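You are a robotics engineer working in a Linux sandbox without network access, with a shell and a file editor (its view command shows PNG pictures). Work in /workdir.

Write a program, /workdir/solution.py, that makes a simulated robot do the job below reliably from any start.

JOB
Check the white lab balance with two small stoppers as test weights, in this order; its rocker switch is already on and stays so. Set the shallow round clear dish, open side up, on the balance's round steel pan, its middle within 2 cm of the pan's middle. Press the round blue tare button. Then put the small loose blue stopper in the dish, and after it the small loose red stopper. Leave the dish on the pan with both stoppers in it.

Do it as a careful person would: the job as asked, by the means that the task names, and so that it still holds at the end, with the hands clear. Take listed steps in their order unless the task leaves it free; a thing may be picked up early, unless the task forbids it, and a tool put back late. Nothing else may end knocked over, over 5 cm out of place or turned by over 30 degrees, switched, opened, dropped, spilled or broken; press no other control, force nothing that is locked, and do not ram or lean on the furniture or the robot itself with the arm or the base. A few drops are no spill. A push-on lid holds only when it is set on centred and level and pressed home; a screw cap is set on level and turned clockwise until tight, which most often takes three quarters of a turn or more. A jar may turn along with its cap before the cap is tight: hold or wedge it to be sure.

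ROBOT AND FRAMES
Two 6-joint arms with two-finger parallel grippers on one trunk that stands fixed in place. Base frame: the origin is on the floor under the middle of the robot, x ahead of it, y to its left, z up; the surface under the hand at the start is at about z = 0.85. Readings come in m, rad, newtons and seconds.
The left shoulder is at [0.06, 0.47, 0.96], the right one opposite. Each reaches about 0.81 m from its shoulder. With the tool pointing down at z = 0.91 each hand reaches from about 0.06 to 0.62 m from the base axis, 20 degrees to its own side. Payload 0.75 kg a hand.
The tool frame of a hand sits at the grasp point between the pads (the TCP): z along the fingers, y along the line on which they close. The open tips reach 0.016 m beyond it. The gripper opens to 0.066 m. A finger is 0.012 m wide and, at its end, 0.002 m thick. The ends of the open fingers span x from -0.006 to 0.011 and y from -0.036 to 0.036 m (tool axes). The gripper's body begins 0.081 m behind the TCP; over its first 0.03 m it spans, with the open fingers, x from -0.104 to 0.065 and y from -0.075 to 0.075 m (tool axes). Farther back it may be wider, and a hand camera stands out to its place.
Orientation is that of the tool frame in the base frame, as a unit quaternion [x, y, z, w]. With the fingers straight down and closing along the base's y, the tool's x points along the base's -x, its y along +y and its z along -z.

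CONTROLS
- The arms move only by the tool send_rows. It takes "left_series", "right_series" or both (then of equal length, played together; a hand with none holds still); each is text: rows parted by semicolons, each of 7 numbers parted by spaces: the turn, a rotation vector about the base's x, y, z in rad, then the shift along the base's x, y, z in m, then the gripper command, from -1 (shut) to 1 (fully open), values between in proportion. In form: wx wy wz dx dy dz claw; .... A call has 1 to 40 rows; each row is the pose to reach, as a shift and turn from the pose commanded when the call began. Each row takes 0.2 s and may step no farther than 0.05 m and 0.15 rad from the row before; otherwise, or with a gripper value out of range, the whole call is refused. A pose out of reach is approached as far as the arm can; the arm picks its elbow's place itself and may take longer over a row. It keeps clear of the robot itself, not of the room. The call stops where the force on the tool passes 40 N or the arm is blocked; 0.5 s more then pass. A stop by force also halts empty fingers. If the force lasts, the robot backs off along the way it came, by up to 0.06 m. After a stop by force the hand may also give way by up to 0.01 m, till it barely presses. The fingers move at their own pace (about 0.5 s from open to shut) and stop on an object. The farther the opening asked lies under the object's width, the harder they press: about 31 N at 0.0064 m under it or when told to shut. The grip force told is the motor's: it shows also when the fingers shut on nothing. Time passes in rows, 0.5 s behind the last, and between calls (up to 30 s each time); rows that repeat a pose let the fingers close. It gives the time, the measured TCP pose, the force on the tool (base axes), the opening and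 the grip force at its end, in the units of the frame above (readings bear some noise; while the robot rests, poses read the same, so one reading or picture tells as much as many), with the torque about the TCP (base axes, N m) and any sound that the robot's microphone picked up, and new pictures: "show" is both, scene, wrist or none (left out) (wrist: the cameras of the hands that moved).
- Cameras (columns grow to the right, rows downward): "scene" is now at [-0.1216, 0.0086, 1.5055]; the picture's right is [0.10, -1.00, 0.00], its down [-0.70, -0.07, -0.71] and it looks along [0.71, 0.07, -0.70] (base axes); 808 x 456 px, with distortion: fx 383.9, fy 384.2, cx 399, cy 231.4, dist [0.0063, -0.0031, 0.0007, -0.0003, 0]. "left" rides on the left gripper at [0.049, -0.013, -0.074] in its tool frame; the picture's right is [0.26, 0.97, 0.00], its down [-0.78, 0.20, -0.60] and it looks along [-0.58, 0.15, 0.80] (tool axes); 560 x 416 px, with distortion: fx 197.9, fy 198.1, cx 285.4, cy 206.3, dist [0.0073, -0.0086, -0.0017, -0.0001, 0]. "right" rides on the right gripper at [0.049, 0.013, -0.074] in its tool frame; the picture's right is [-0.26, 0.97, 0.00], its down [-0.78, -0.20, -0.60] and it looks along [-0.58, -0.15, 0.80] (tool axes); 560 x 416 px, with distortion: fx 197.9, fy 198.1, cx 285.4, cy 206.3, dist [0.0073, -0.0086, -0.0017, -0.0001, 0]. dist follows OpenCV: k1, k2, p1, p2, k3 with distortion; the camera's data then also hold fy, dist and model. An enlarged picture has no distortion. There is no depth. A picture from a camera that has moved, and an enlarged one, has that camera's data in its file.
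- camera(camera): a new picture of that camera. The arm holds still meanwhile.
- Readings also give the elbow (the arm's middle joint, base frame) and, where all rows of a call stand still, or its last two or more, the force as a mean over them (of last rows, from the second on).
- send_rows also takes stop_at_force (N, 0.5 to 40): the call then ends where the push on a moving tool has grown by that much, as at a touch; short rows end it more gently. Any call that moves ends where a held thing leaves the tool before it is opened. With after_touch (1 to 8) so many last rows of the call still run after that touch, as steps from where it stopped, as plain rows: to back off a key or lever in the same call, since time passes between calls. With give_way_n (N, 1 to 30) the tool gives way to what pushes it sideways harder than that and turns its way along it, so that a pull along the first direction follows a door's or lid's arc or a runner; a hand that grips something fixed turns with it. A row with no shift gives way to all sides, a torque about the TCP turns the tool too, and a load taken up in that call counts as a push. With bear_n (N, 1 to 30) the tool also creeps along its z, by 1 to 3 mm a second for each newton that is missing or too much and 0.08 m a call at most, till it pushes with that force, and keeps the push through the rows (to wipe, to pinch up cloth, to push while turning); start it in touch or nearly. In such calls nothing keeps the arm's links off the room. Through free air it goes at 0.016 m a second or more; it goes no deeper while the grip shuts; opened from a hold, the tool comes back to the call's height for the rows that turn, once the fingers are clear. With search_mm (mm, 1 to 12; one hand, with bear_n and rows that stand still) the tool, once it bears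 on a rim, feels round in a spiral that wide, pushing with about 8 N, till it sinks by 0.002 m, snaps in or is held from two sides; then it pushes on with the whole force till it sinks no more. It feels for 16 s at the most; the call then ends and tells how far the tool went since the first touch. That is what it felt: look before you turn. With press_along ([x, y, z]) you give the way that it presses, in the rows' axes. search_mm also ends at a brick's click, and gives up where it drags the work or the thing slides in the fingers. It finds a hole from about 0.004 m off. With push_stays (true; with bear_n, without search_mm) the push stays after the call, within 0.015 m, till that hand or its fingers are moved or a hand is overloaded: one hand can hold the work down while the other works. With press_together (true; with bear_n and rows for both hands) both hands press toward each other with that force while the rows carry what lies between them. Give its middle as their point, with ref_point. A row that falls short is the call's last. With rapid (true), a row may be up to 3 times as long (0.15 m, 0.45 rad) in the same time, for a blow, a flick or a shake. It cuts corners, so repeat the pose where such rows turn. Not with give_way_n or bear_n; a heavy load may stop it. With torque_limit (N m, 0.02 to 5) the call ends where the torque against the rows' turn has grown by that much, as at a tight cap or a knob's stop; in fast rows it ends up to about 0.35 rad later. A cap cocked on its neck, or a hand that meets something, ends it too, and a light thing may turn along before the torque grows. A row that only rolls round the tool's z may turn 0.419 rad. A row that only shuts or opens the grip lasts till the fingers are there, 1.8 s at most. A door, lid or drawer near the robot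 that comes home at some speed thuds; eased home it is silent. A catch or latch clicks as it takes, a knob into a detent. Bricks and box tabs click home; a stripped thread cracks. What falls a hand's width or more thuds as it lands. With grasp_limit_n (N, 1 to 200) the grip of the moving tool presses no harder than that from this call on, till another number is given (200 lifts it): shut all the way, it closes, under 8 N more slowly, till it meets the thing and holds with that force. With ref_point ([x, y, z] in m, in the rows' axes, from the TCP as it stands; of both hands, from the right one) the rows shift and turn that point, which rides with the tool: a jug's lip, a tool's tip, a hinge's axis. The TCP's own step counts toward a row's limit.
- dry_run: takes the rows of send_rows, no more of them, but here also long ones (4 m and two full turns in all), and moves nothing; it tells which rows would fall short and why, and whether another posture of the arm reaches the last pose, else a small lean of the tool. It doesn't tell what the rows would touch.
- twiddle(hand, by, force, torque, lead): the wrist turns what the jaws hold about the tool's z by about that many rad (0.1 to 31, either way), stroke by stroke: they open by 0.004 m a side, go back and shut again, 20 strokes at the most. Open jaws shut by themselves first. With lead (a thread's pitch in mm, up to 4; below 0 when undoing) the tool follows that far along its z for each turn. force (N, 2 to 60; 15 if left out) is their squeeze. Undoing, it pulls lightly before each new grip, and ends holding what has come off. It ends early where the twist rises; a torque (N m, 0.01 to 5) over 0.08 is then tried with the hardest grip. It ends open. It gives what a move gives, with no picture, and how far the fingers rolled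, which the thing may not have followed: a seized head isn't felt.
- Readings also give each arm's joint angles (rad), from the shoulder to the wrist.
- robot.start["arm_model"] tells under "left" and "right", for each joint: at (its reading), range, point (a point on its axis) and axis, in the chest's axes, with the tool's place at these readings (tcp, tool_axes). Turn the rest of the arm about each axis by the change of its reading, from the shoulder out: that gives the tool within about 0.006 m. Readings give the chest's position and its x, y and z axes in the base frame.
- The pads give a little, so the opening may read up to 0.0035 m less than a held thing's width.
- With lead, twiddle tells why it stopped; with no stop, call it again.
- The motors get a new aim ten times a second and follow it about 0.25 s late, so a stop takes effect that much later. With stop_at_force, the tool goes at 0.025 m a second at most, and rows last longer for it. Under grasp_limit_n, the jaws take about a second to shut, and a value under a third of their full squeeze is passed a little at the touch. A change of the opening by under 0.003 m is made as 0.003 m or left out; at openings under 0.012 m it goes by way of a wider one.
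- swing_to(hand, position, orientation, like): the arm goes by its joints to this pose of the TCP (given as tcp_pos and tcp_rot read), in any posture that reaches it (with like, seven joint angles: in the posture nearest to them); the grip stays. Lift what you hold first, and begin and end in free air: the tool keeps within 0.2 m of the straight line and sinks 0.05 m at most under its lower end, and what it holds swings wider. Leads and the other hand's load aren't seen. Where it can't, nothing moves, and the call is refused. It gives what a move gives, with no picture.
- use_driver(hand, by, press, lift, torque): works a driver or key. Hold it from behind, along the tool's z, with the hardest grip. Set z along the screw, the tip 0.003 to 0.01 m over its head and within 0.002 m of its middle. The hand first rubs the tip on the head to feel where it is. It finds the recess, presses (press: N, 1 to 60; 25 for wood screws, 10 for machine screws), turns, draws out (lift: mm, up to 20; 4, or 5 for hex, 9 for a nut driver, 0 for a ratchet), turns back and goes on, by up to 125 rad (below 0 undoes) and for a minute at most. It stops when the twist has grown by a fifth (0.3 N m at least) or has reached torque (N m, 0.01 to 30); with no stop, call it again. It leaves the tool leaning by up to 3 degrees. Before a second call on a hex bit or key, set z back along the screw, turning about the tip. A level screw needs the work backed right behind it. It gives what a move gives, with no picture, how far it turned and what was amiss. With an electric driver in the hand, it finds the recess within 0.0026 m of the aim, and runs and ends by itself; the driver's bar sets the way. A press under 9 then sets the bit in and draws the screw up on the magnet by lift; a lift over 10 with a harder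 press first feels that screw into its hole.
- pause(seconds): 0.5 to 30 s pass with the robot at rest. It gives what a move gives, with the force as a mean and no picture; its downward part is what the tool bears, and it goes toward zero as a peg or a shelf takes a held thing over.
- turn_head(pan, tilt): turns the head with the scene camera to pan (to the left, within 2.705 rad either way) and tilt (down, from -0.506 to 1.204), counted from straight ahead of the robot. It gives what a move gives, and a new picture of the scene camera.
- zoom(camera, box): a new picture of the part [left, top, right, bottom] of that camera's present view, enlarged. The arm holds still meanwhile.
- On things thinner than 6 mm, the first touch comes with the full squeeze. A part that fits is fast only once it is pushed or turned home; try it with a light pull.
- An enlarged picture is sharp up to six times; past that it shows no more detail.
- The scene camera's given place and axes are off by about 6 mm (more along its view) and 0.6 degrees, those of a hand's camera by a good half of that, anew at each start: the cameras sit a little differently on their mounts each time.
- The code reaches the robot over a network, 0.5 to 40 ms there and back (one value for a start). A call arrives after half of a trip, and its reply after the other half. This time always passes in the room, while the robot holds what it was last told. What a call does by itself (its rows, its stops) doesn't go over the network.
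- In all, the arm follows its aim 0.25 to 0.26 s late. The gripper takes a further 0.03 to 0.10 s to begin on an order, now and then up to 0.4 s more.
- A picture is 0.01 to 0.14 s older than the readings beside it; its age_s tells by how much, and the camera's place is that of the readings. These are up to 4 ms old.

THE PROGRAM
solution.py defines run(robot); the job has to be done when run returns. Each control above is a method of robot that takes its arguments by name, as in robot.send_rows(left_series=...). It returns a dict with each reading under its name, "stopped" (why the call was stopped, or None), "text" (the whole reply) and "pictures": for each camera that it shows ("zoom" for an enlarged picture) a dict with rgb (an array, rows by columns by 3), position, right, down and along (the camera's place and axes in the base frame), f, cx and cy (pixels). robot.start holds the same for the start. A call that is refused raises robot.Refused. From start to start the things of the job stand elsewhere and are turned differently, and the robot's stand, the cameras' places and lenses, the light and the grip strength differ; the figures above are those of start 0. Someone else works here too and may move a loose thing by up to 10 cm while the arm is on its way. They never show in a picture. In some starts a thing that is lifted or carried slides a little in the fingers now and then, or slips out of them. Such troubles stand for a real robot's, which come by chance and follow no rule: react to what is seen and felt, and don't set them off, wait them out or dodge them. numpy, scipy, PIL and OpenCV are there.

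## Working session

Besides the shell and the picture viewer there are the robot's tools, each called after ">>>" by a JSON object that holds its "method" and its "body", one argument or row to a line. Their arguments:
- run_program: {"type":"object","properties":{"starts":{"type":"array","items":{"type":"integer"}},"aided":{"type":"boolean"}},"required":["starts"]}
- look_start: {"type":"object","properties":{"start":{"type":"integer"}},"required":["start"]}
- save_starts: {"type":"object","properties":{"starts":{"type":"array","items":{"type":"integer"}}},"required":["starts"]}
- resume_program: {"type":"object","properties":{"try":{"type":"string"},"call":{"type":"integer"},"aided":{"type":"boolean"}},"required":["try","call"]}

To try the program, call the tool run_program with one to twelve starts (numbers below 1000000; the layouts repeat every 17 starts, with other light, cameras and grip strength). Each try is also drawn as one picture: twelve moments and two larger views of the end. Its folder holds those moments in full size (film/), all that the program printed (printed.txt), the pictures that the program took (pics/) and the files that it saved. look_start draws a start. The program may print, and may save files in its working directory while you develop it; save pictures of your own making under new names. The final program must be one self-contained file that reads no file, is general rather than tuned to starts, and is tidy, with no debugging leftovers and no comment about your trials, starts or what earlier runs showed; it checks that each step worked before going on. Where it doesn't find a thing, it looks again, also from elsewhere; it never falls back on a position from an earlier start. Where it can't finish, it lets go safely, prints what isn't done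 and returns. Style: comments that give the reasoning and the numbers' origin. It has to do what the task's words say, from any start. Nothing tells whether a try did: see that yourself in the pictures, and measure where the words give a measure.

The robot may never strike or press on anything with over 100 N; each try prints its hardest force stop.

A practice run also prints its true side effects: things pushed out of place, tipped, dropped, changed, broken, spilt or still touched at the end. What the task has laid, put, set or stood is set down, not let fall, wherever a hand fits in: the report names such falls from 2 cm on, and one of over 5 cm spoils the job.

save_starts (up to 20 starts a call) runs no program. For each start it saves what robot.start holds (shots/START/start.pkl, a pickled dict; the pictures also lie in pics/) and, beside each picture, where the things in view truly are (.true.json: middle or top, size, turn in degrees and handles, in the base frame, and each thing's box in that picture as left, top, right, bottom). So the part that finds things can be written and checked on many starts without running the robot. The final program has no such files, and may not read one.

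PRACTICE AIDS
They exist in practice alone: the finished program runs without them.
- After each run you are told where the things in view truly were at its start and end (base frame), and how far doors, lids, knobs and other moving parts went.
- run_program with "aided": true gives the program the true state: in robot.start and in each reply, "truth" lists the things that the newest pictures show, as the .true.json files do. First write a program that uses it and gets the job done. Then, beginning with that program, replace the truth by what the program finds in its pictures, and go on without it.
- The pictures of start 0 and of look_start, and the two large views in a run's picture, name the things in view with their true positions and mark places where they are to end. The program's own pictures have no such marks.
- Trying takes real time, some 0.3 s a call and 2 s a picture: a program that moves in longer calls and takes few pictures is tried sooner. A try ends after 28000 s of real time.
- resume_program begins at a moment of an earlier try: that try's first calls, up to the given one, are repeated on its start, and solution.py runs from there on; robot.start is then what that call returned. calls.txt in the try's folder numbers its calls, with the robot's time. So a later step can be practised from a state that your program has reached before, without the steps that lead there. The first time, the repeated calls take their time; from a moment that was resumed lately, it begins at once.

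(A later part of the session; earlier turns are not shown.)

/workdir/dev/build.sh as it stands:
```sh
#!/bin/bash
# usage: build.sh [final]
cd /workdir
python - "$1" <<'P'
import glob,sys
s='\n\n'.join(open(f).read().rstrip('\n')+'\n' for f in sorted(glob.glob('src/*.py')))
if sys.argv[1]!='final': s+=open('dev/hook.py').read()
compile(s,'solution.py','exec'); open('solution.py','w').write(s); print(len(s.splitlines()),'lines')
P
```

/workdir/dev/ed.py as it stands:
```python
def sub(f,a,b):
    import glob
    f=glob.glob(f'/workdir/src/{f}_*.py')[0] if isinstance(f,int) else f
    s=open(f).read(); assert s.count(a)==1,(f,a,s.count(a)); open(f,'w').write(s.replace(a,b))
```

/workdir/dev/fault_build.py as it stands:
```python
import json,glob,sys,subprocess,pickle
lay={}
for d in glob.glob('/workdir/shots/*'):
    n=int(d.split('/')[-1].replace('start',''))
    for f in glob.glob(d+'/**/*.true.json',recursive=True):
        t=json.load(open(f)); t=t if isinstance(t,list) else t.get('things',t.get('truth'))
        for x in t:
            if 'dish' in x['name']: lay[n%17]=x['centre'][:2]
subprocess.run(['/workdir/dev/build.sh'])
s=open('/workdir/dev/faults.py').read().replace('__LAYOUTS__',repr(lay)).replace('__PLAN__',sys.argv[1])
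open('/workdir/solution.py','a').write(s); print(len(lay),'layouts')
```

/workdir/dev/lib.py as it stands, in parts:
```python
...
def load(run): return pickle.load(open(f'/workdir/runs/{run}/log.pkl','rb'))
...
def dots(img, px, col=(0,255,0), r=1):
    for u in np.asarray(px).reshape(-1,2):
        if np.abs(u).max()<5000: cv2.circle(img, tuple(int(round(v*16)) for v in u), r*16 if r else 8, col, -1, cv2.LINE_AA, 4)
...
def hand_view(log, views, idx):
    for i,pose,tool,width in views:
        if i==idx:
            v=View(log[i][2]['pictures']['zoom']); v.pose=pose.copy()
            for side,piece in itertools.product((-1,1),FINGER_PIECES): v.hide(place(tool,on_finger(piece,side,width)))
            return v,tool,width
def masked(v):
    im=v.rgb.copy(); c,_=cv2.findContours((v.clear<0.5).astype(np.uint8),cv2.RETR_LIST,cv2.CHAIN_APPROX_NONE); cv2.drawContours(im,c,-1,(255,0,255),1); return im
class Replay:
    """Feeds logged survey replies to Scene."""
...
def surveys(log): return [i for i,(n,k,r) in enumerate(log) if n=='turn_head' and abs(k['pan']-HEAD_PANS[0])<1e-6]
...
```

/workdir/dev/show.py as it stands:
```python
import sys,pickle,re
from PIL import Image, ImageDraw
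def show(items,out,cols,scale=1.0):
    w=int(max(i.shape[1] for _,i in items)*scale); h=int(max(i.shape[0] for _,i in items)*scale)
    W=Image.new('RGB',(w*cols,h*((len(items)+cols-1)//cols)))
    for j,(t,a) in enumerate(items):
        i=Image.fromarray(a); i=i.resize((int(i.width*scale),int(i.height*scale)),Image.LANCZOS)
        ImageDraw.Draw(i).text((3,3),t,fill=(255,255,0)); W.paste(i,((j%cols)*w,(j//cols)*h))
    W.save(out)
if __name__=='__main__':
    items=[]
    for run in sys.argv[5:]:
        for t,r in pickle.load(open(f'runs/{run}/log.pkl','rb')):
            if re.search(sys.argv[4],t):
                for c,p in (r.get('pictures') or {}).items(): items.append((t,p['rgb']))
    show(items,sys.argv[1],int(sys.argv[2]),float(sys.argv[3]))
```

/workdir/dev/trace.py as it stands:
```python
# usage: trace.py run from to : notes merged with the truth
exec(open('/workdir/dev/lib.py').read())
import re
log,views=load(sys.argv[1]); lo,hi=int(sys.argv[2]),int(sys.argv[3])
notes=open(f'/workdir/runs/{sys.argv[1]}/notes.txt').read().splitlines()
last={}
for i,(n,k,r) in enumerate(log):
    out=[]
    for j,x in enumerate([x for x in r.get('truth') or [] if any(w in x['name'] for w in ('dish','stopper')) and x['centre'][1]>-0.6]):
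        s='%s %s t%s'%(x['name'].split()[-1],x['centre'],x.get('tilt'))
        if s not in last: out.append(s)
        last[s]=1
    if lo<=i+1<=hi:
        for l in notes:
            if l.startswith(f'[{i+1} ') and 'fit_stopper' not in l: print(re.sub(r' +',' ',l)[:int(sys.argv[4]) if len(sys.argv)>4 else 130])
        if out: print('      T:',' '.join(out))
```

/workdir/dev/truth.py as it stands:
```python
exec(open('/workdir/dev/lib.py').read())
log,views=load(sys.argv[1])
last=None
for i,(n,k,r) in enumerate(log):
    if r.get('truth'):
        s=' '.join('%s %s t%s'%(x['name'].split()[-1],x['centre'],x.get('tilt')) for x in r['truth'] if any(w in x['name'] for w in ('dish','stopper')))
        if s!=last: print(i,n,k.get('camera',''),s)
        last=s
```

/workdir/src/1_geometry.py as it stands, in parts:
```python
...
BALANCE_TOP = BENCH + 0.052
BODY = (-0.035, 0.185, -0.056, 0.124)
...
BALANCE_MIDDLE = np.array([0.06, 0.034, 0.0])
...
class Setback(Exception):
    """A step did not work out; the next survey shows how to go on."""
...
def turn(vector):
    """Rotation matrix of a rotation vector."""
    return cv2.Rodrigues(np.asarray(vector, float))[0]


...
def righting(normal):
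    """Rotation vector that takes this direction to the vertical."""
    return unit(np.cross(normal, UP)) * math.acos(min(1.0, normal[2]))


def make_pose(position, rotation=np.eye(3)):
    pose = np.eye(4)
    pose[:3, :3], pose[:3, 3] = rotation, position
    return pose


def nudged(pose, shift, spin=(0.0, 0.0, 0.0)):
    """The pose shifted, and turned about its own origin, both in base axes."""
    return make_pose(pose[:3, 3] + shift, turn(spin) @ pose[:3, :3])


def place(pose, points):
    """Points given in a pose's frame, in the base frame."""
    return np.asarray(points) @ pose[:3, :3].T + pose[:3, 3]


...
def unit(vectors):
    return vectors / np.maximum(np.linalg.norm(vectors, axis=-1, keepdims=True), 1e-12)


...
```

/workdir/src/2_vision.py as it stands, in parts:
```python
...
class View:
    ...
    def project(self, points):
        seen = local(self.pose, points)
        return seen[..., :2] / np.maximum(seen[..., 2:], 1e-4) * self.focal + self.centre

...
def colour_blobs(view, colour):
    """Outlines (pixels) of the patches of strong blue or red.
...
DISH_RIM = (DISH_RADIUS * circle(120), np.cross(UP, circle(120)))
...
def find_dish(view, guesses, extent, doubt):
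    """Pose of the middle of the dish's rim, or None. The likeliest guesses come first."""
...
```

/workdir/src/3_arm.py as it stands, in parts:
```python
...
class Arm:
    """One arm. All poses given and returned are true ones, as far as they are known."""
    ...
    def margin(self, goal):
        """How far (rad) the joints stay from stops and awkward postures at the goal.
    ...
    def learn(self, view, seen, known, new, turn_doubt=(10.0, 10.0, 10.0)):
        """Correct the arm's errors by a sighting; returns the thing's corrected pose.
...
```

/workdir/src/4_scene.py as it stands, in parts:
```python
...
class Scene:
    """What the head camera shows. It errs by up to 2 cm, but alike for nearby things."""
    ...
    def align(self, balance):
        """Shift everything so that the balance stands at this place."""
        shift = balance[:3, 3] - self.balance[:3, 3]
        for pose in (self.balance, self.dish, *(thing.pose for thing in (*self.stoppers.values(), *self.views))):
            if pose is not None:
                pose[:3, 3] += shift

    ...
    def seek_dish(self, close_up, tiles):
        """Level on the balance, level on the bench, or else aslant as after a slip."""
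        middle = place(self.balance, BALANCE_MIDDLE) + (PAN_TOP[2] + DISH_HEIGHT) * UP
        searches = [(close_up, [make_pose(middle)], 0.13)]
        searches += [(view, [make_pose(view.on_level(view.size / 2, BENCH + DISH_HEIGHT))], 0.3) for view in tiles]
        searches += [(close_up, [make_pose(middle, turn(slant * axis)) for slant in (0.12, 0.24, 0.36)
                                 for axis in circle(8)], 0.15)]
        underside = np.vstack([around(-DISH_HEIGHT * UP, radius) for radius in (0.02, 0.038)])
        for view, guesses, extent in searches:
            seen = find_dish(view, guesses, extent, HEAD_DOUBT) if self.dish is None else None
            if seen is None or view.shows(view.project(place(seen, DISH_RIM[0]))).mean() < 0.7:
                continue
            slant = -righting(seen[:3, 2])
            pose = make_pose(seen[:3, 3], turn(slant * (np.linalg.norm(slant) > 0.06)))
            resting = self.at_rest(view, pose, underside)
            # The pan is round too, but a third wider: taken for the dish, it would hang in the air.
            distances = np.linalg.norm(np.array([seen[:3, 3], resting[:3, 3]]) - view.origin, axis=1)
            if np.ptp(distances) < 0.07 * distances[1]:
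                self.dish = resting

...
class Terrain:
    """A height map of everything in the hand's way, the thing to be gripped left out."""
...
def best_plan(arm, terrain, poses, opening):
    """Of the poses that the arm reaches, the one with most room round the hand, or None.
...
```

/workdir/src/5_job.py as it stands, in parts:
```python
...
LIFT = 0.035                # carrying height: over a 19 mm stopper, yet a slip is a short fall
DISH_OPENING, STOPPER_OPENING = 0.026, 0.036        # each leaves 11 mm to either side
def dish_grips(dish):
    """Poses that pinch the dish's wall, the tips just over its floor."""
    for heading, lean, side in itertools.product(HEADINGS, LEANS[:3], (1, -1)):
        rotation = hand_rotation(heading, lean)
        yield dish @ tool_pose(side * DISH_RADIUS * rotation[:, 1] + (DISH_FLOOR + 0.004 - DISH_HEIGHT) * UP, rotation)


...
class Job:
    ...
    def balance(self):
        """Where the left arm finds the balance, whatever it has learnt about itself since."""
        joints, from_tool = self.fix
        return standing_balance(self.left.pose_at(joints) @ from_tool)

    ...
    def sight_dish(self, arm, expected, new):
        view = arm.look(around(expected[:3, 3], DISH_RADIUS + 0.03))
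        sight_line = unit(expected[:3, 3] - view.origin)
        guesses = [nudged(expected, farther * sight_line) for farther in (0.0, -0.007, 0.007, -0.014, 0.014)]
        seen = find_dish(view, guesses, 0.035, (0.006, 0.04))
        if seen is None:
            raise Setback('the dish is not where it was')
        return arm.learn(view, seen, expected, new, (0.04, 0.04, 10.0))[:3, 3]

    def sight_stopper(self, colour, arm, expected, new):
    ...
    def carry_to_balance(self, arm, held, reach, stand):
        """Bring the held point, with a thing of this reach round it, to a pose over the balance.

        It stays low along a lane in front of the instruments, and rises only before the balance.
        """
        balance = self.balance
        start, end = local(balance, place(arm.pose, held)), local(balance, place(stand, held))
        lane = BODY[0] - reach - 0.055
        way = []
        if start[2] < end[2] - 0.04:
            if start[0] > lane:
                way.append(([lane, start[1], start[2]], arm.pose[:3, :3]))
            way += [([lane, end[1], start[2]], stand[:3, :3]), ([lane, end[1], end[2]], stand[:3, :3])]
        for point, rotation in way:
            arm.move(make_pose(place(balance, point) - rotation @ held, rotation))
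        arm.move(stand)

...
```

View /tmp/a.png

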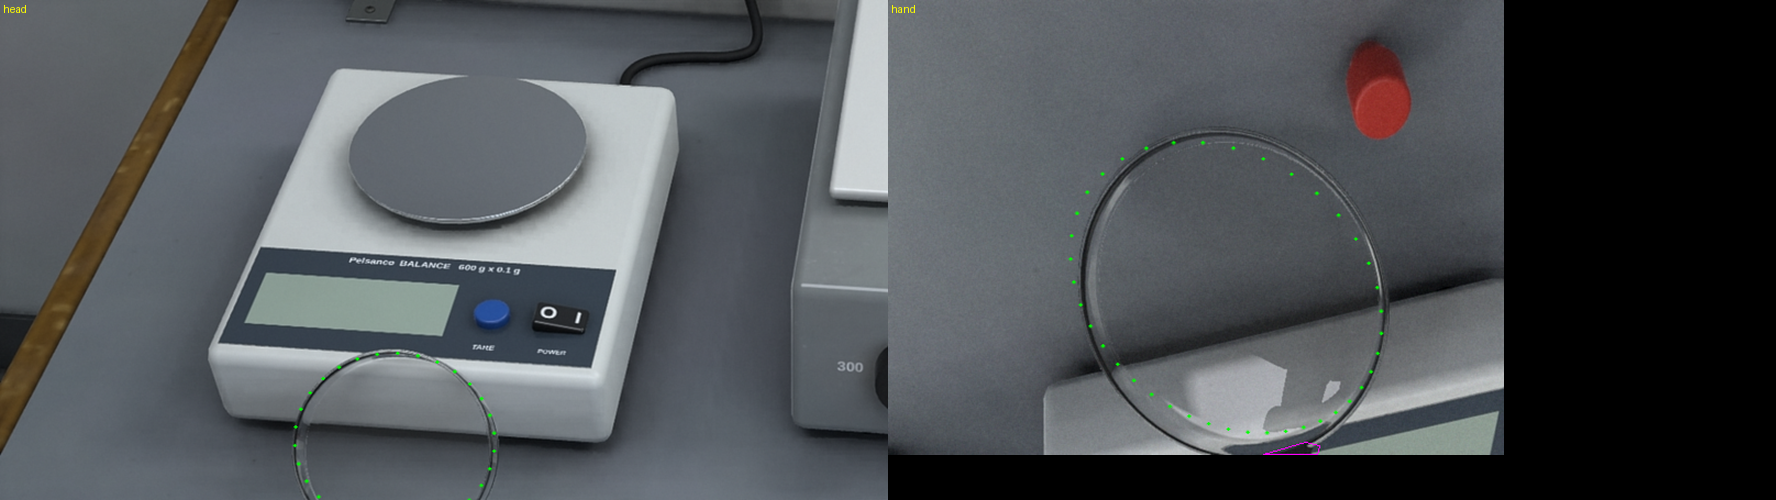

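```bash
cd /workdir && python - <<'P'
exec(open('dev/ed.py').read())
sub(4, '''        """Level on the balance, level on the bench, or else aslant as after a slip."""
''', '''        """Level on the balance or the bench; else, as after a slip, propped on the balance's front or aslant on top."""
''')
sub(4, """        searches += [(close_up, [make_pose(middle, turn(slant * axis))""", """        # An 88 mm dish props on a 52 mm step at 36 degrees or more.
        front = place(self.balance, [BODY[0] - 0.035, BALANCE_MIDDLE[1], -0.013])
        searches += [(view, [make_pose(front, turn(-slant * self.balance[:3, 1])) for slant in (0.7, 0.9)], 0.08)
                     for view in tiles]
        searches += [(close_up, [make_pose(middle, turn(slant * axis))""")
sub(5, """        sight_line = unit(expected[:3, 3] - view.origin)
        guesses = [nudged(expected, farther * sight_line) for farther in (0.0, -0.007, 0.007, -0.014, 0.014)]
        seen = find_dish(view, guesses, 0.035, (0.006, 0.04))
        if seen is None:
            raise Setback('the dish is not where it was')
        return arm.learn(view, seen, expected, new, (0.04, 0.04, 10.0))[:3, 3]
""", """        # The arm's errors leave the distance open by 14 mm; the head tells a slant only to a third.
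        sight_line, slant = unit(expected[:3, 3] - view.origin), righting(expected[:3, 2]) / 3
        guesses = [nudged(expected, farther * sight_line, part * slant)
                   for part in (0, -1, 1) for farther in (0.0, -0.007, 0.007, -0.014, 0.014)]
        tilt_doubt = 0.04 + np.linalg.norm(slant)
        seen = find_dish(view, guesses, 0.035, (0.006, tilt_doubt))
        if seen is None:
            raise Setback('the dish is not where it was')
        return arm.learn(view, seen, expected, new, (tilt_doubt, tilt_doubt, 10.0))[:3, 3]
""")
sub(5, "if start[2] < end[2] - 0.04:", "if start[0] < BODY[0]:")
P
cat > /tmp/t3.py <<'P'
exec(open('/workdir/dev/lib.py').read())
log,views=load('012_start8')
i=[i for i in surveys(log) if i>40][1]
s=Scene(Replay(log,i)); print(s.dish, np.degrees(np.arccos(s.dish[2,2])))
s.align(make_pose([0.5208,0.235,BALANCE_TOP]))
class R: pass
r=R(); r.start=log[0][2]; arm=Arm(r,'left')
p=best_plan(arm,Terrain(s,'dish'),dish_grips(s.dish),DISH_OPENING); print(p, arm.margin(p.pose))
P
python /tmp/t3.py;  python dev/fault_build.py "{
8:[('drop',1,'g[0]>0.55',0.35),('drop',3,'g[0]>0.55',0.8)],
7:[('drop',1,'g[0]>0.55',0.28),('drop',4,'g[0]>0.55',0.4)],
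10:[('drop',1,'g[0]>0.55',0.4),('abort',4,'g[0]>0.55',0.9)],
14:[('drop',1,'g[0]>0.55',0.44),('drop',4,'g[0]>0.55',0.6)]}"
```

```text
[[ 0.7618 -0.01   -0.6477  0.4519]
 [-0.01    0.9996 -0.0273  0.2771]
 [ 0.6477  0.0273  0.7614  0.885 ]
 [ 0.      0.      0.      1.    ]] 40.41137120879781
Plan(pose=array([[-0.2314, -0.59  ,  0.7735,  0.4653],
       [-0.7042,  0.6502,  0.2853,  0.2351],
       [-0.6713, -0.4786, -0.566 ,  0.9124],
       [ 0.    ,  0.    ,  0.    ,  1.    ]]), gap=0.012) 0.2302503052899938
1397 lines
17 layouts
```

```bash
cd /workdir && python - <<'P'
exec(open('dev/ed.py').read())
sub(5, "        if start[0] < BODY[0]:\n", "        if start[2] < LIFT:         # lifted from lower than the balance's top\n")
P
python dev/fault_build.py "{
8:[('drop',1,'g[0]>0.55',0.35),('drop',3,'g[0]>0.55',0.8)],
7:[('drop',1,'g[0]>0.55',0.28),('drop',4,'g[0]>0.55',0.4)],
10:[('drop',1,'g[0]>0.55',0.4),('abort',4,'g[0]>0.55',0.9)],
14:[('drop',1,'g[0]>0.55',0.44),('drop',4,'g[0]>0.55',0.6)]}"
```

```text
1397 lines
17 layouts
```

>>> {"method": "run_program", "body": {
  "starts": [8,7,10,14],
  "aided": true
}}

```text
start 8: the program ran to its end; ended at 163 s after 121 calls; force stops 0; side effects: none; picture: runs/013_start8/film.png
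truly, at the start (base frame, m): petri dish middle [0.368, 0.147, 0.857], turned -1.0 degrees; balance pan top [0.62, 0.26, 0.913], turned -90.0 degrees; balance tare button middle [0.51, 0.226, 0.904], slid to -0.0 (shut 0.0, open 0.002); spare stopper middle [0.259, 0.013, 0.859], turned 149.0 degrees; spare stopper middle [0.405, 0.306, 0.859], turned 76.0 degrees; glass thermometer middle [0.41, -0.005, 0.854], turned 0.0 degrees; hotplate stir dial middle [0.488, -0.055, 0.9], turned to 0.0 degrees (shut 0.0, open 180.0); hotplate heat dial middle [0.488, 0.035, 0.9], turned to 270.0 degrees (shut 270.0, open 0.0); balance power switch middle [0.51, 0.195, 0.903], turned to 9.0 degrees (shut -9.0, open 9.0); block heater power switch middle [0.478, -0.184, 0.878], turned to -9.0 degrees (shut -9.0, open 9.0); lab balance middle [0.585, 0.26, 0.878], turned -90.0 degrees; balance pan middle [0.62, 0.26, 0.907], turned -90.0 degrees; block heater timer button middle [0.477, -0.228, 0.878], slid to -0.0 (shut 0.0, open 0.002); hotplate middle [0.63, -0.01, 0.9], turned -90.0 degrees; block heater temperature dial middle [0.468, -0.308, 0.883], turned to 0.0 degrees (shut 0.0, open 110.0); block heater middle [0.57, -0.25, 0.91], turned -90.0 degrees
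truly, at the end (base frame, m): petri dish middle [0.621, 0.262, 0.92], turned 26.0 degrees; balance pan top [0.62, 0.26, 0.913], turned -90.0 degrees; balance tare button middle [0.51, 0.226, 0.904], slid to -0.0 (shut 0.0, open 0.002); spare stopper middle [0.608, 0.241, 0.924], turned -131.0 degrees; spare stopper middle [0.624, 0.272, 0.924], turned -62.0 degrees; colorimeter filter dial middle [0.514, -0.516, 0.921], turned to 0.0 degrees (shut 0.0, open 110.0); colorimeter read button middle [0.51, -0.461, 0.912], slid to -0.0 (shut 0.0, open 0.002); colorimeter zero button middle [0.51, -0.423, 0.912], slid to -0.0 (shut 0.0, open 0.002); colorimeter power switch middle [0.479, -0.52, 0.881], turned to -9.0 degrees (shut -9.0, open 9.0); block heater temperature dial middle [0.468, -0.308, 0.883], turned to 0.0 degrees (shut 0.0, open 110.0); vortex mixer mode dial middle [0.478, -0.647, 0.883], turned to 50.0 degrees (shut 0.0, open 100.0); colorimeter lid middle [0.619, -0.435, 0.96], turned to -0.0 degrees (shut 0.0, open 100.0); cream colorimeter middle [0.575, -0.475, 0.88], turned -90.0 degrees; vortex mixer speed dial middle [0.478, -0.702, 0.883], turned to 0.0 degrees (shut 0.0, open 140.0); vortex mixer cup middle [0.577, -0.675, 0.951], slid to -0.0 (shut 0.0, open 0.003); vortex mixer middle [0.565, -0.675, 0.893], turned -90.0 degrees
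truly, parts that move: balance tare button slides from 0 (shut) to 2 (open) mm: -0 at the start, -0 to 2.5 on the way, -0 at the end; hotplate stir dial turns from 0 (shut) to 180 (open) degrees: 0 at the start, 0 to 0 on the way, 0 at the end; hotplate heat dial turns from 270 (shut) to 0 (open) degrees: 270 at the start, 270 to 270 on the way, 270 at the end; balance power switch turns from -9 (shut) to 9 (open) degrees: 9 at the start, 9 to 9 on the way, 9 at the end; block heater power switch turns from -9 (shut) to 9 (open) degrees: -9 at the start, -9 to -9 on the way, -9 at the end; block heater timer button slides from 0 (shut) to 2 (open) mm: -0 at the start, -0 to -0 on the way, -0 at the end; block heater temperature dial turns from 0 (shut) to 110 (open) degrees: 0 at the start, 0 to 0 on the way, 0 at the end; colorimeter zero button slides from 0 (shut) to 2 (open) mm: -0 at the start, -0 to -0 on the way, -0 at the end
faults [('drop', 1, 'g[0]>0.55', 0.35), ('drop', 3, 'g[0]>0.55', 0.8)]
Setback: injected drop
Setback: injected drop
Done.

start 7: the program ran to its end; ended at 342 s after 253 calls; force stops 0; side effects: none; picture: runs/013_start7/film.png
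truly, at the start (base frame, m): petri dish middle [0.286, 0.183, 0.857], turned 169.0 degrees; balance pan top [0.62, 0.26, 0.913], turned -90.0 degrees; balance tare button middle [0.51, 0.226, 0.904], slid to -0.0 (shut 0.0, open 0.002); spare stopper middle [0.375, -0.175, 0.859], turned -87.0 degrees; spare stopper middle [0.438, 0.345, 0.859], turned -1.0 degrees; colorimeter read button middle [0.51, -0.461, 0.912], slid to -0.0 (shut 0.0, open 0.002); colorimeter filter dial middle [0.514, -0.516, 0.921], turned to 0.0 degrees (shut 0.0, open 110.0); colorimeter zero button middle [0.51, -0.423, 0.912], slid to -0.0 (shut 0.0, open 0.002); colorimeter power switch middle [0.479, -0.52, 0.881], turned to -9.0 degrees (shut -9.0, open 9.0); block heater temperature dial middle [0.468, -0.308, 0.883], turned to 0.0 degrees (shut 0.0, open 110.0); cream colorimeter middle [0.575, -0.475, 0.88], turned -90.0 degrees; colorimeter lid middle [0.619, -0.435, 0.96], turned to -0.0 degrees (shut 0.0, open 100.0); vortex mixer mode dial middle [0.478, -0.647, 0.883], turned to 50.0 degrees (shut 0.0, open 100.0); vortex mixer speed dial middle [0.478, -0.702, 0.883], turned to 0.0 degrees (shut 0.0, open 140.0); vortex mixer middle [0.565, -0.675, 0.893], turned -90.0 degrees; block heater timer button middle [0.477, -0.228, 0.878], slid to -0.0 (shut 0.0, open 0.002)
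truly, at the end (base frame, m): petri dish middle [0.621, 0.263, 0.92], turned -155.0 degrees; balance pan top [0.62, 0.26, 0.913], turned -90.0 degrees; balance tare button middle [0.51, 0.226, 0.904], slid to -0.0 (shut 0.0, open 0.002); spare stopper middle [0.501, 0.257, 0.911], turned -28.0 degrees; spare stopper middle [0.438, 0.345, 0.859], turned -1.0 degrees; colorimeter filter dial middle [0.514, -0.516, 0.921], turned to 0.0 degrees (shut 0.0, open 110.0); colorimeter read button middle [0.51, -0.461, 0.912], slid to -0.0 (shut 0.0, open 0.002); colorimeter zero button middle [0.51, -0.423, 0.912], slid to -0.0 (shut 0.0, open 0.002); colorimeter power switch middle [0.479, -0.52, 0.881], turned to -9.0 degrees (shut -9.0, open 9.0); block heater temperature dial middle [0.468, -0.308, 0.883], turned to 0.0 degrees (shut 0.0, open 110.0); vortex mixer mode dial middle [0.478, -0.647, 0.883], turned to 50.0 degrees (shut 0.0, open 100.0); colorimeter lid middle [0.619, -0.435, 0.96], turned to -0.0 degrees (shut 0.0, open 100.0); cream colorimeter middle [0.575, -0.475, 0.88], turned -90.0 degrees; block heater timer button middle [0.477, -0.228, 0.878], slid to -0.0 (shut 0.0, open 0.002); vortex mixer cup middle [0.577, -0.675, 0.951], slid to -0.0 (shut 0.0, open 0.003); vortex mixer speed dial middle [0.478, -0.702, 0.883], turned to 0.0 degrees (shut 0.0, open 140.0)
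truly, parts that move: balance tare button slides from 0 (shut) to 2 (open) mm: -0 at the start, -0 to 2.5 on the way, -0 at the end; colorimeter read button slides from 0 (shut) to 2 (open) mm: -0 at the start, -0 to -0 on the way, -0 at the end; colorimeter filter dial turns from 0 (shut) to 110 (open) degrees: 0 at the start, 0 to 0 on the way, 0 at the end; colorimeter zero button slides from 0 (shut) to 2 (open) mm: -0 at the start, -0 to -0 on the way, -0 at the end; colorimeter power switch turns from -9 (shut) to 9 (open) degrees: -9 at the start, -9 to -9 on the way, -9 at the end; block heater temperature dial turns from 0 (shut) to 110 (open) degrees: 0 at the start, 0 to 0 on the way, 0 at the end; colorimeter lid turns from 0 (shut) to 100 (open) degrees: -0 at the start, -0 to -0 on the way, -0 at the end; vortex mixer mode dial turns from 0 (shut) to 100 (open) degrees: 50 at the start, 50 to 50 on the way, 50 at the end
faults [('drop', 1, 'g[0]>0.55', 0.28), ('drop', 4, 'g[0]>0.55', 0.4)]
Setback: the dish is not where it was
Setback: injected drop
Setback: the fingers met something on their way down
Setback: injected drop
Setback: the blue stopper is not where it was
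Setback: the blue stopper is not where it was
Setback: the blue stopper is not where it was
Setback: the blue stopper is not where it was
Setback: the blue stopper is not where it was
Setback: the blue stopper is not where it was
Setback: the blue stopper is not where it was
Setback: the blue stopper is not where it was
Setback: the blue stopper is not where it was
Setback: the blue stopper is not where it was
Setback: the blue stopper is not where it was
Setback: the blue stopper is not where it was
Setback: the blue stopper is not where it was
Not done: blue stopper in the dish, red stopper in the dish

start 10: the program ran to its end; ended at 458 s after 371 calls; force stops 0; side effects: petri dish tipped; petri dish was dropped, not set down; petri dish was let fall 10 cm into its place; picture: runs/013_start10/film.png
truly, at the start (base frame, m): petri dish middle [0.278, 0.042, 0.857], turned 49.0 degrees; balance pan top [0.62, 0.26, 0.913], turned -90.0 degrees; balance tare button middle [0.51, 0.226, 0.904], slid to -0.0 (shut 0.0, open 0.002); spare stopper middle [0.299, -0.169, 0.859], turned 137.0 degrees; spare stopper middle [0.381, 0.165, 0.859], turned 5.0 degrees; glass thermometer middle [0.41, -0.005, 0.854], turned 0.0 degrees; hotplate stir dial middle [0.488, -0.055, 0.9], turned to 0.0 degrees (shut 0.0, open 180.0); hotplate heat dial middle [0.488, 0.035, 0.9], turned to 270.0 degrees (shut 270.0, open 0.0); block heater power switch middle [0.477, -0.184, 0.878], turned to -9.0 degrees (shut -9.0, open 9.0); block heater timer button middle [0.477, -0.228, 0.878], slid to -0.0 (shut 0.0, open 0.002); balance power switch middle [0.51, 0.195, 0.903], turned to 9.0 degrees (shut -9.0, open 9.0); block heater temperature dial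 middle [0.468, -0.308, 0.883], turned to 0.0 degrees (shut 0.0, open 110.0); block heater middle [0.57, -0.25, 0.91], turned -90.0 degrees; hotplate middle [0.63, -0.01, 0.9], turned -90.0 degrees; lab balance middle [0.585, 0.26, 0.878], turned -90.0 degrees; balance pan middle [0.62, 0.26, 0.907], turned -90.0 degrees
truly, at the end (base frame, m): petri dish middle [0.404, 0.261, 0.857], turned 82.0 degrees; balance pan top [0.62, 0.26, 0.913], turned -90.0 degrees; balance tare button middle [0.51, 0.226, 0.904], slid to -0.0 (shut 0.0, open 0.002); spare stopper middle [0.299, -0.169, 0.859], turned 137.0 degrees; spare stopper middle [0.381, 0.165, 0.859], turned 5.0 degrees; colorimeter filter dial middle [0.514, -0.516, 0.921], turned to 0.0 degrees (shut 0.0, open 110.0); colorimeter read button middle [0.51, -0.461, 0.912], slid to -0.0 (shut 0.0, open 0.002); colorimeter zero button middle [0.51, -0.423, 0.912], slid to -0.0 (shut 0.0, open 0.002); colorimeter power switch middle [0.478, -0.52, 0.881], turned to -9.0 degrees (shut -9.0, open 9.0); block heater temperature dial middle [0.468, -0.308, 0.883], turned to 0.0 degrees (shut 0.0, open 110.0); vortex mixer mode dial middle [0.477, -0.648, 0.883], turned to 50.0 degrees (shut 0.0, open 100.0); colorimeter lid middle [0.619, -0.435, 0.96], turned to -0.0 degrees (shut 0.0, open 100.0); cream colorimeter middle [0.575, -0.475, 0.88], turned -90.0 degrees; vortex mixer speed dial middle [0.477, -0.703, 0.883], turned to 0.0 degrees (shut 0.0, open 140.0); vortex mixer cup middle [0.577, -0.675, 0.951], slid to -0.0 (shut 0.0, open 0.003); block heater timer button middle [0.477, -0.228, 0.878], slid to -0.0 (shut 0.0, open 0.002)
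truly, parts that move: balance tare button slides from 0 (shut) to 2 (open) mm: -0 at the start, -0 to -0 on the way, -0 at the end; hotplate stir dial turns from 0 (shut) to 180 (open) degrees: 0 at the start, 0 to 0 on the way, 0 at the end; hotplate heat dial turns from 270 (shut) to 0 (open) degrees: 270 at the start, 270 to 270 on the way, 270 at the end; block heater power switch turns from -9 (shut) to 9 (open) degrees: -9 at the start, -9 to -9 on the way, -9 at the end; block heater timer button slides from 0 (shut) to 2 (open) mm: -0 at the start, -0 to -0 on the way, -0 at the end; balance power switch turns from -9 (shut) to 9 (open) degrees: 9 at the start, 9 to 9 on the way, 9 at the end; block heater temperature dial turns from 0 (shut) to 110 (open) degrees: 0 at the start, 0 to 0 on the way, 0 at the end; colorimeter filter dial turns from 0 (shut) to 110 (open) degrees: 0 at the start, 0 to 0 on the way, 0 at the end
faults [('drop', 1, 'g[0]>0.55', 0.4), ('abort', 4, 'g[0]>0.55', 0.9)]
Setback: injected drop
Setback: the dish is not where it was
Setback: the dish is not in sight
Setback: the dish is not where it was
Setback: the dish is not where it was
Setback: the dish is not in sight
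Setback: the dish is not where it was
Setback: the dish is not where it was
Setback: the dish is not where it was
Setback: the dish is not in sight
Setback: the dish is not where it was
Setback: the dish is not where it was
Setback: the dish is not in sight
Setback: the dish is not where it was
Setback: the dish is not in sight
Setback: the dish is not where it was
Setback: the dish is not in sight
Setback: the dish is not in sight
Setback: the dish is not where it was
Setback: the dish is not in sight
Not done: dish on the pan, tare, blue stopper in the dish, red stopper in the dish

start 14: the program ran to its end; ended at 535 s after 498 calls; force stops 0; side effects: none; picture: runs/013_start14/film.png
truly, at the start (base frame, m): petri dish middle [0.347, 0.079, 0.857], turned 93.0 degrees; balance pan top [0.62, 0.26, 0.913], turned -90.0 degrees; balance tare button middle [0.51, 0.226, 0.904], slid to -0.0 (shut 0.0, open 0.002); spare stopper middle [0.322, -0.013, 0.859], turned 124.0 degrees; spare stopper middle [0.443, 0.25, 0.859], turned -134.0 degrees; colorimeter read button middle [0.51, -0.461, 0.912], slid to -0.0 (shut 0.0, open 0.002); colorimeter filter dial middle [0.514, -0.516, 0.921], turned to 0.0 degrees (shut 0.0, open 110.0); colorimeter zero button middle [0.51, -0.423, 0.912], slid to -0.0 (shut 0.0, open 0.002); colorimeter power switch middle [0.479, -0.52, 0.881], turned to -9.0 degrees (shut -9.0, open 9.0); block heater temperature dial middle [0.468, -0.308, 0.883], turned to 0.0 degrees (shut 0.0, open 110.0); cream colorimeter middle [0.575, -0.475, 0.88], turned -90.0 degrees; colorimeter lid middle [0.619, -0.435, 0.96], turned to -0.0 degrees (shut 0.0, open 100.0); vortex mixer mode dial middle [0.478,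 -0.647, 0.883], turned to 50.0 degrees (shut 0.0, open 100.0); vortex mixer speed dial middle [0.478, -0.702, 0.883], turned to 0.0 degrees (shut 0.0, open 140.0); block heater timer button middle [0.477, -0.228, 0.878], slid to -0.0 (shut 0.0, open 0.002); vortex mixer middle [0.565, -0.675, 0.893], turned -90.0 degrees
truly, at the end (base frame, m): petri dish middle [0.623, 0.266, 0.92], turned 174.0 degrees; balance pan top [0.62, 0.26, 0.913], turned -90.0 degrees; balance tare button middle [0.51, 0.226, 0.904], slid to -0.0 (shut 0.0, open 0.002); spare stopper middle [0.632, 0.26, 0.926], turned 165.0 degrees; spare stopper middle [0.169, 0.059, 0.053], turned 126.0 degrees; colorimeter filter dial middle [0.514, -0.516, 0.921], turned to 0.0 degrees (shut 0.0, open 110.0); colorimeter read button middle [0.51, -0.461, 0.912], slid to -0.0 (shut 0.0, open 0.002); colorimeter zero button middle [0.51, -0.423, 0.912], slid to -0.0 (shut 0.0, open 0.002); colorimeter power switch middle [0.479, -0.52, 0.881], turned to -9.0 degrees (shut -9.0, open 9.0); block heater temperature dial middle [0.468, -0.308, 0.883], turned to 0.0 degrees (shut 0.0, open 110.0); vortex mixer mode dial middle [0.478, -0.647, 0.883], turned to 50.0 degrees (shut 0.0, open 100.0); colorimeter lid middle [0.619, -0.435, 0.96], turned to -0.0 degrees (shut 0.0, open 100.0); cream colorimeter middle [0.575, -0.475, 0.88], turned -90.0 degrees; vortex mixer speed dial middle [0.478, -0.702, 0.883], turned to 0.0 degrees (shut 0.0, open 140.0); vortex mixer cup middle [0.577, -0.675, 0.951], slid to -0.0 (shut 0.0, open 0.003); block heater timer button middle [0.477, -0.228, 0.878], slid to -0.0 (shut 0.0, open 0.002)
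truly, parts that move: balance tare button slides from 0 (shut) to 2 (open) mm: -0 at the start, -0 to 2.5 on the way, -0 at the end; colorimeter read button slides from 0 (shut) to 2 (open) mm: -0 at the start, -0 to -0 on the way, -0 at the end; colorimeter filter dial turns from 0 (shut) to 110 (open) degrees: 0 at the start, 0 to 0 on the way, 0 at the end; colorimeter zero button slides from 0 (shut) to 2 (open) mm: -0 at the start, -0 to -0 on the way, -0 at the end; colorimeter power switch turns from -9 (shut) to 9 (open) degrees: -9 at the start, -9 to -9 on the way, -9 at the end; block heater temperature dial turns from 0 (shut) to 110 (open) degrees: 0 at the start, 0 to 0 on the way, 0 at the end; colorimeter lid turns from 0 (shut) to 100 (open) degrees: -0 at the start, -0 to -0 on the way, -0 at the end; vortex mixer mode dial turns from 0 (shut) to 100 (open) degrees: 50 at the start, 50 to 50 on the way, 50 at the end
faults [('drop', 1, 'g[0]>0.55', 0.44), ('drop', 4, 'g[0]>0.55', 0.6)]
Setback: injected drop
Setback: the red stopper is not in sight
Setback: the red stopper is not in sight
Setback: the red stopper is not in sight
Setback: the red stopper is not in sight
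Setback: the red stopper is not in sight
Setback: the red stopper is not in sight
Setback: the red stopper is not in sight
Setback: the red stopper is not in sight
Setback: the red stopper is not in sight
Setback: the red stopper is not in sight
Setback: the red stopper is not in sight
Setback: the red stopper is not in sight
Setback: the red stopper is not in sight
Setback: the red stopper is not in sight
Setback: the red stopper is not in sight
Setback: the red stopper is not in sight
Not done: red stopper in the dish
```

```bash
cd /workdir && grep -E 'FAULT|SETBACK|survey|best_plan' runs/013_start7/notes.txt | grep -vE 'close_in|load SET|place_dish' | sed -E 's/ +/ /g; s/array//g' | cut -c1-170 | head -26;  python dev/truth.py 013_start10 | cut -c1-80 | tail -2; python dev/truth.py 013_start14 | cut -c1-140 | sed -n '3,10p'; python dev/truth.py 013_start7 | cut -c1-140 | tail -2; python - <<'P'
exec(open('/workdir/dev/lib.py').read())
log,views=load('013_start7')
i=views[-1][0]; v,tool,w=hand_view(log,views,i); im=masked(v)
for b in colour_blobs(v,'blue'): dots(im,b,r=0)
log2,views2=load('013_start10'); v2,_,_=hand_view(log2,views2,views2[-1][0])
show([(str(i),im),('10',masked(v2))],'/tmp/a.png',2,1.2)
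P
```

```text
[7 5s] survey bal [0.5129 0.2316] dish [0.2877 0.1888 0.8625] {'blue': (([ 0.3741, -0.1698, 0.863 ]), 0.13, False), 'red': (([0.4419, 0.3514, 0.863 ]), 0.12, False)}
[7 5s] best_plan left gap 0.05 heading -40 lean 25 margin 0.08
[15 18s] sight_dish SETBACK the dish is not where it was
[21 24s] survey bal [0.5129 0.2315] dish [0.2877 0.1887 0.8625] {'blue': (([ 0.3741, -0.1698, 0.863 ]), 0.11, False), 'red': (([0.4419, 0.3513, 0.863 ]), 0.11, False)}
[21 24s] best_plan left gap 0.05 heading -40 lean 30 margin 0.17
[37 48s] FAULT drop [0.477 0.286 0.949]
[43 54s] survey bal [0.5237 0.2134] dish [0.4307 0.2475 0.8625] {'blue': (([ 0.3849, -0.1879, 0.863 ]), 0.13, False), 'red': (([0.4528, 0.3333, 0.863 ]), 0.13, False)}
[43 54s] best_plan left gap 0.05 heading -40 lean 30 margin 0.12
[68 88s] survey bal [0.5213 0.2126] dish [0.6346 0.2491 0.9255] {'blue': (([ 0.3826, -0.1887, 0.863 ]), 0.1, False), 'red': (([0.4504, 0.3324, 0.863 ]), 0.11, False)}
[83 108s] survey bal [0.5115 0.2194] dish [0.6247 0.2559 0.9255] {'blue': (([ 0.3727, -0.1819, 0.863 ]), 0.12, False), 'red': (([0.4405, 0.3393, 0.863 ]), 0.12, False)}
[83 108s] best_plan left None
[83 108s] best_plan right gap 0.05 heading 40 lean 30 margin 0.01
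[95 125s] best_plan right gap 0.05 heading 60 lean 30 margin 0.31
[107 144s] survey bal [0.5115 0.2194] dish [0.6248 0.2559 0.9255] {'blue': (([0.2895, 0.0653, 0.863 ]), 0.12, False), 'red': (([0.4406, 0.3392, 0.863 ]), 0.11, False)}
[107 144s] best_plan left gap 0.03 heading -60 lean 30 margin 0.11
[122 165s] survey bal [0.5124 0.2196] dish [0.6257 0.2562 0.9255] {'blue': (([0.2903, 0.0655, 0.863 ]), 0.1, False), 'red': (([0.4415, 0.3395, 0.863 ]), 0.11, False)}
[122 165s] best_plan left gap 0.03 heading -60 lean 30 margin 0.11
[130 178s] best_plan left gap 0.012 heading -20 lean 30 margin 0.27
[135 188s] FAULT drop [0.51 0.249 0.956]
[141 194s] survey bal [0.5133 0.2196] dish [0.6266 0.2562 0.9255] {'blue': (([0.5054, 0.2504, 0.915 ]), 0.08, False), 'red': (([0.4424, 0.3395, 0.863 ]), 0.11, False)}
[141 194s] best_plan left gap 0.012 heading -60 lean 30 margin 0.52
[144 199s] sight_stopper SETBACK the blue stopper is not where it was
[150 205s] survey bal [0.5133 0.2196] dish [0.6266 0.2561 0.9255] {'blue': (([0.5053, 0.2504, 0.915 ]), 0.09, False), 'red': (([0.4423, 0.3395, 0.863 ]), 0.11, False)}
[150 205s] best_plan left gap 0.012 heading -60 lean 30 margin 0.52
[153 210s] sight_stopper SETBACK the blue stopper is not where it was
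[159 216s] survey bal [0.5133 0.2196] dish [0.6265 0.2561 0.9255] {'blue': (([0.5053, 0.2504, 0.915 ]), 0.07, False), 'red': (([0.4423, 0.3395, 0.863 ]), 0.09, False)}
24 send_rows  dish [0.475, 0.259, 0.962] t1 stopper [0.299, -0.169, 0.859] t0 st
25 send_rows  dish [0.404, 0.261, 0.857] t180 stopper [0.299, -0.169, 0.859] t0 
19 send_rows  dish [0.345, 0.077, 0.891] t1 stopper [0.322, -0.013, 0.859] t0 stopper [0.443, 0.25, 0.859] t0
20 zoom left dish [0.345, 0.077, 0.892] t1 stopper [0.322, -0.013, 0.859] t0 stopper [0.443, 0.25, 0.859] t0
21 send_rows  dish [0.381, 0.259, 0.895] t2 stopper [0.322, -0.013, 0.859] t0 stopper [0.443, 0.25, 0.859] t0
22 send_rows  dish [0.379, 0.261, 0.957] t1 stopper [0.322, -0.013, 0.859] t0 stopper [0.443, 0.25, 0.859] t0
23 send_rows  dish [0.482, 0.266, 0.955] t1 stopper [0.322, -0.013, 0.859] t0 stopper [0.443, 0.25, 0.859] t0
24 send_rows  dish [0.429, 0.27, 0.857] t0 stopper [0.322, -0.013, 0.859] t0 stopper [0.258, 0.15, 0.857] t90
25 send_rows  dish [0.429, 0.27, 0.857] t0 stopper [0.322, -0.013, 0.859] t0 stopper [0.169, 0.059, 0.053] t90
56 send_rows  dish [0.43, 0.269, 0.857] t0 stopper [0.322, -0.013, 0.859] t0 stopper [0.169, 0.059, 0.053] t90
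132 send_rows  dish [0.621, 0.263, 0.92] t0 stopper [0.502, 0.257, 0.959] t0 stopper [0.438, 0.345, 0.859] t0
133 send_rows  dish [0.621, 0.263, 0.92] t0 stopper [0.501, 0.257, 0.911] t0 stopper [0.438, 0.345, 0.859] t0
```

View /tmp/a.png

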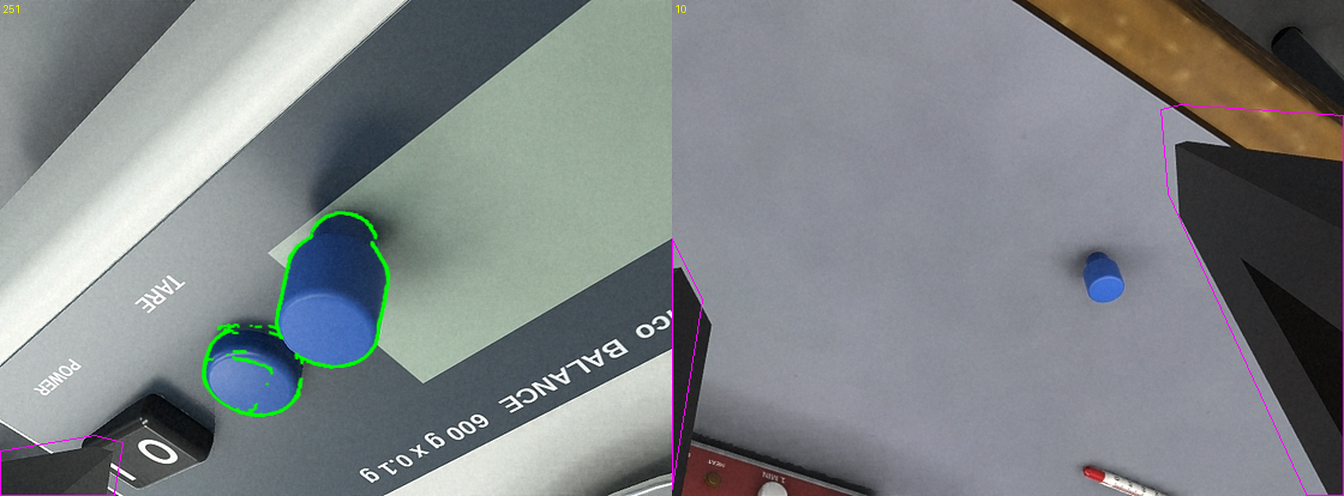

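```bash
cd /workdir && python dev/trace.py 013_start7 7 34 150; python dev/trace.py 013_start7 107 118 150; cat > /tmp/t4.py <<'P'
exec(open('/workdir/dev/lib.py').read())
log,views=load('013_start7')
s=Scene(Replay(log,surveys(log)[0]))
items=[]
for i in (14,23):
    r=hand_view(log,views,i)
    if r is None: continue
    v,tool,w=r; im=masked(v); dots(im,v.project(place(s.dish,DISH_RIM[0][::3]))); items.append((str(i),im))
print([x[0] for x in views][:8])
show(items,'/tmp/a.png',2,1.2)
P
python /tmp/t4.py
```

```text
[7 5s] survey bal [0.5129 0.2316] dish [0.2877 0.1888 0.8625] {'blue': (array([ 0.3741, -0.1698, 0.863 ]), 0.13, False), 'red': (array([0.4419, 0.3514
[7 5s] best_plan left gap 0.05 heading -40 lean 25 margin 0.08
[8 7s] set_opening 0.066 w 0.0659 grip 0.1 
[9 10s] move l to [0.298 0.302 0.984] err [-1.5 2.3 -1.5] rot 0.3 F [1.6 0.2 8.2] w 0.0659 
[10 10s] locate_camera [ 1.4 3.6 -0.7]
[11 13s] move l to [0.513 0.232 0.997] err [-2.9 1.6 -7.5] rot 0.9 F [-16.3 8.1 -4.2] w 0.0659 
[12 13s] learn seen [0.5057 0.2295 0.908 ] n [ 0.15 -0.074 0.986] -> [0.546 0.1949 0.9022] belief [ 18 16 -26 14 -154 -41 0 0 -16]
[13 16s] move l to [0.286 0.246 1.01 ] err [ 2.6 -1.5 6.7] rot 0.9 F [10.8 -7.7 4.3] w 0.0259 
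[14 18s] move l to [0.286 0.246 0.939] err [-1.5 1.7 2.3] rot 0.6 F [ 0.3 -1.7 8.1] w 0.0259 
[15 18s] sight_dish SETBACK the dish is not where it was
[15 18s] close_in SETBACK the dish is not where it was
[15 18s] place_dish SETBACK the dish is not where it was
[16 20s] move l to [0.259 0.269 1.01 ] err [-0.8 1. -0.6] rot 0.4 F [ 2.5 -0.2 -10. ] w 0.0259 
[17 22s] move l to [0.297 0.47 1.134] err [ 1.2 0.4 -0.4] rot 0.6 F [ -9.5 -2. -13.1] w 0.0259 
[21 24s] survey bal [0.5129 0.2315] dish [0.2877 0.1887 0.8625] {'blue': (array([ 0.3741, -0.1698, 0.863 ]), 0.11, False), 'red': (array([0.4419, 0.35
[21 24s] best_plan left gap 0.05 heading -40 lean 30 margin 0.17
[22 28s] move l to [0.513 0.231 0.997] err [-0.5 0.4 -7.5] rot 0.8 F [-15.3 8.8 -4.5] w 0.0259 
[23 28s] learn seen [0.5512 0.1917 0.8982] n [-0.111 0.062 0.992] -> [0.5257 0.2088 0.9008] belief [ 15 11 -12 10 -83 -30 0 0 -9]
[24 31s] move l to [0.281 0.25 1.01 ] err [ 1.1 -1.4 1.9] rot 0.3 F [11.4 -8.2 4.5] w 0.0259 
[25 33s] move l to [0.281 0.25 0.935] err [-1.1 0.9 0.1] rot 0.2 F [-0.7 -0.9 8.6] w 0.0259 
[26 33s] learn seen [0.2963 0.1636 0.8667] n [-0.051 0.057 0.997] -> [0.2942 0.1666 0.8626] belief [ 14 2 -2 11 -80 -33 0 0 -11]
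[27 35s] move l to [0.31 0.209 0.883] err [-1.7 1.8 -2.5] rot 0.5 F [-8.5 10.5 -0.1] w 0.0259 
[28 35s] learn seen [0.292 0.1678 0.8592] n [-0.046 0.066 0.997] -> [0.2939 0.1692 0.8624] belief [ 7 -5 -2 14 -77 -42 0 0 -11]
[29 37s] move l to [0.321 0.202 0.857] err [ 0.6 0.6 -1.4] rot 0.2 F [-9.1 8.2 3.6] w 0.0259 
[30 38s] set_opening 0.0 w 0.0032 grip 32.8 
      T: dish [0.285, 0.187, 0.857] t0
[31 40s] move l to [0.323 0.202 0.89 ] err [ 0.3 2.3 -0.2] rot 0.5 F [ 0.1 0.6 -11.8] w 0.0032 
      T: dish [0.285, 0.188, 0.892] t0
[32 40s] sight_held_dish [ 4.5 -40.8 7. ] was [ 0.1 -44. 9.5] n [-0.498 -0.001 -0.867] was [-0.498 -0.001 -0.867]
[33 42s] move l to [0.412 0.288 0.89 ] err [-2.7 1. -2.9] rot 0.6 F [-12.5 5.6 -2.7] w 0.0032 
      T: dish [0.378, 0.262, 0.89] t0
[34 44s] move l to [0.412 0.288 0.954] err [-0.2 -0.4 -3.6] rot 0.7 F [ -0.5 0.1 -10.3] w 0.0032 
      T: dish [0.381, 0.261, 0.952] t1
[107 144s] survey bal [0.5115 0.2194] dish [0.6248 0.2559 0.9255] {'blue': (array([0.2895, 0.0653, 0.863 ]), 0.12, False), 'red': (array([0.4406, 0.33
[107 144s] best_plan left gap 0.03 heading -60 lean 30 margin 0.11
[108 149s] move l to [0.268 0.102 1.01 ] err [-0.9 2.3 -0.3] rot 0.6 F [-6.1 10.9 -3. ] w 0.0358 
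[109 151s] move l to [0.268 0.102 0.936] err [-1.9 0.9 1.5] rot 0.2 F [ 0.8 -2.5 7.1] w 0.0358 
[110 151s] learn seen [0.2912 0.0664 0.8613] n [0. 0. 1.] -> [0.2915 0.066 0.8629] belief [ 11 -16 2 7 -25 -25 0 0 -7]
[111 153s] move l to [0.285 0.076 0.884] err [-1.3 1.1 -0.4] rot 0.3 F [-6.6 11.6 2.2] w 0.0358 
[112 153s] learn seen [0.2916 0.0649 0.8632] n [0. 0. 1.] -> [0.2919 0.0657 0.8629] belief [ 9 -15 3 7 -26 -27 0 0 -7]
[113 155s] move l to [0.293 0.063 0.858] err [ 1.6 -0.7 1.2] rot 0.9 F [-8.9 10.7 3.7] w 0.0358 
[114 156s] move l to [0.293 0.063 0.858] err [ 0.4 -2.5 1.1] rot 0.6 F [-4.8 10.5 1. ] w 0.0358 
[115 157s] move l to [0.293 0.063 0.858] err [-1.4 1.8 -2.5] rot 0.6 F [ 4.4 -11.8 -2.7] w 0.0358 
[116 158s] move l to [0.293 0.063 0.858] err [ 1.8 -4. 3.5] rot 0.7 F [ 0.9 0.1 -8.8] w 0.0358 
[116 158s] close_in SETBACK the fingers met something on their way down
[116 158s] load SETBACK the fingers met something on their way down
[117 160s] move l to [0.251 0.135 1.01 ] err [ 2. -3.4 3.4] rot 0.1 F [ 1.2 -1.2 -9.9] w 0.0358 
[118 164s] move l to [0.297 0.47 1.134] err [ 3.1 -2.5 7.8] rot 0.6 F [ -9.6 -1.4 -12.8] w 0.0358 
[9, 11, 14, 22, 25, 27, 31, 45]
```

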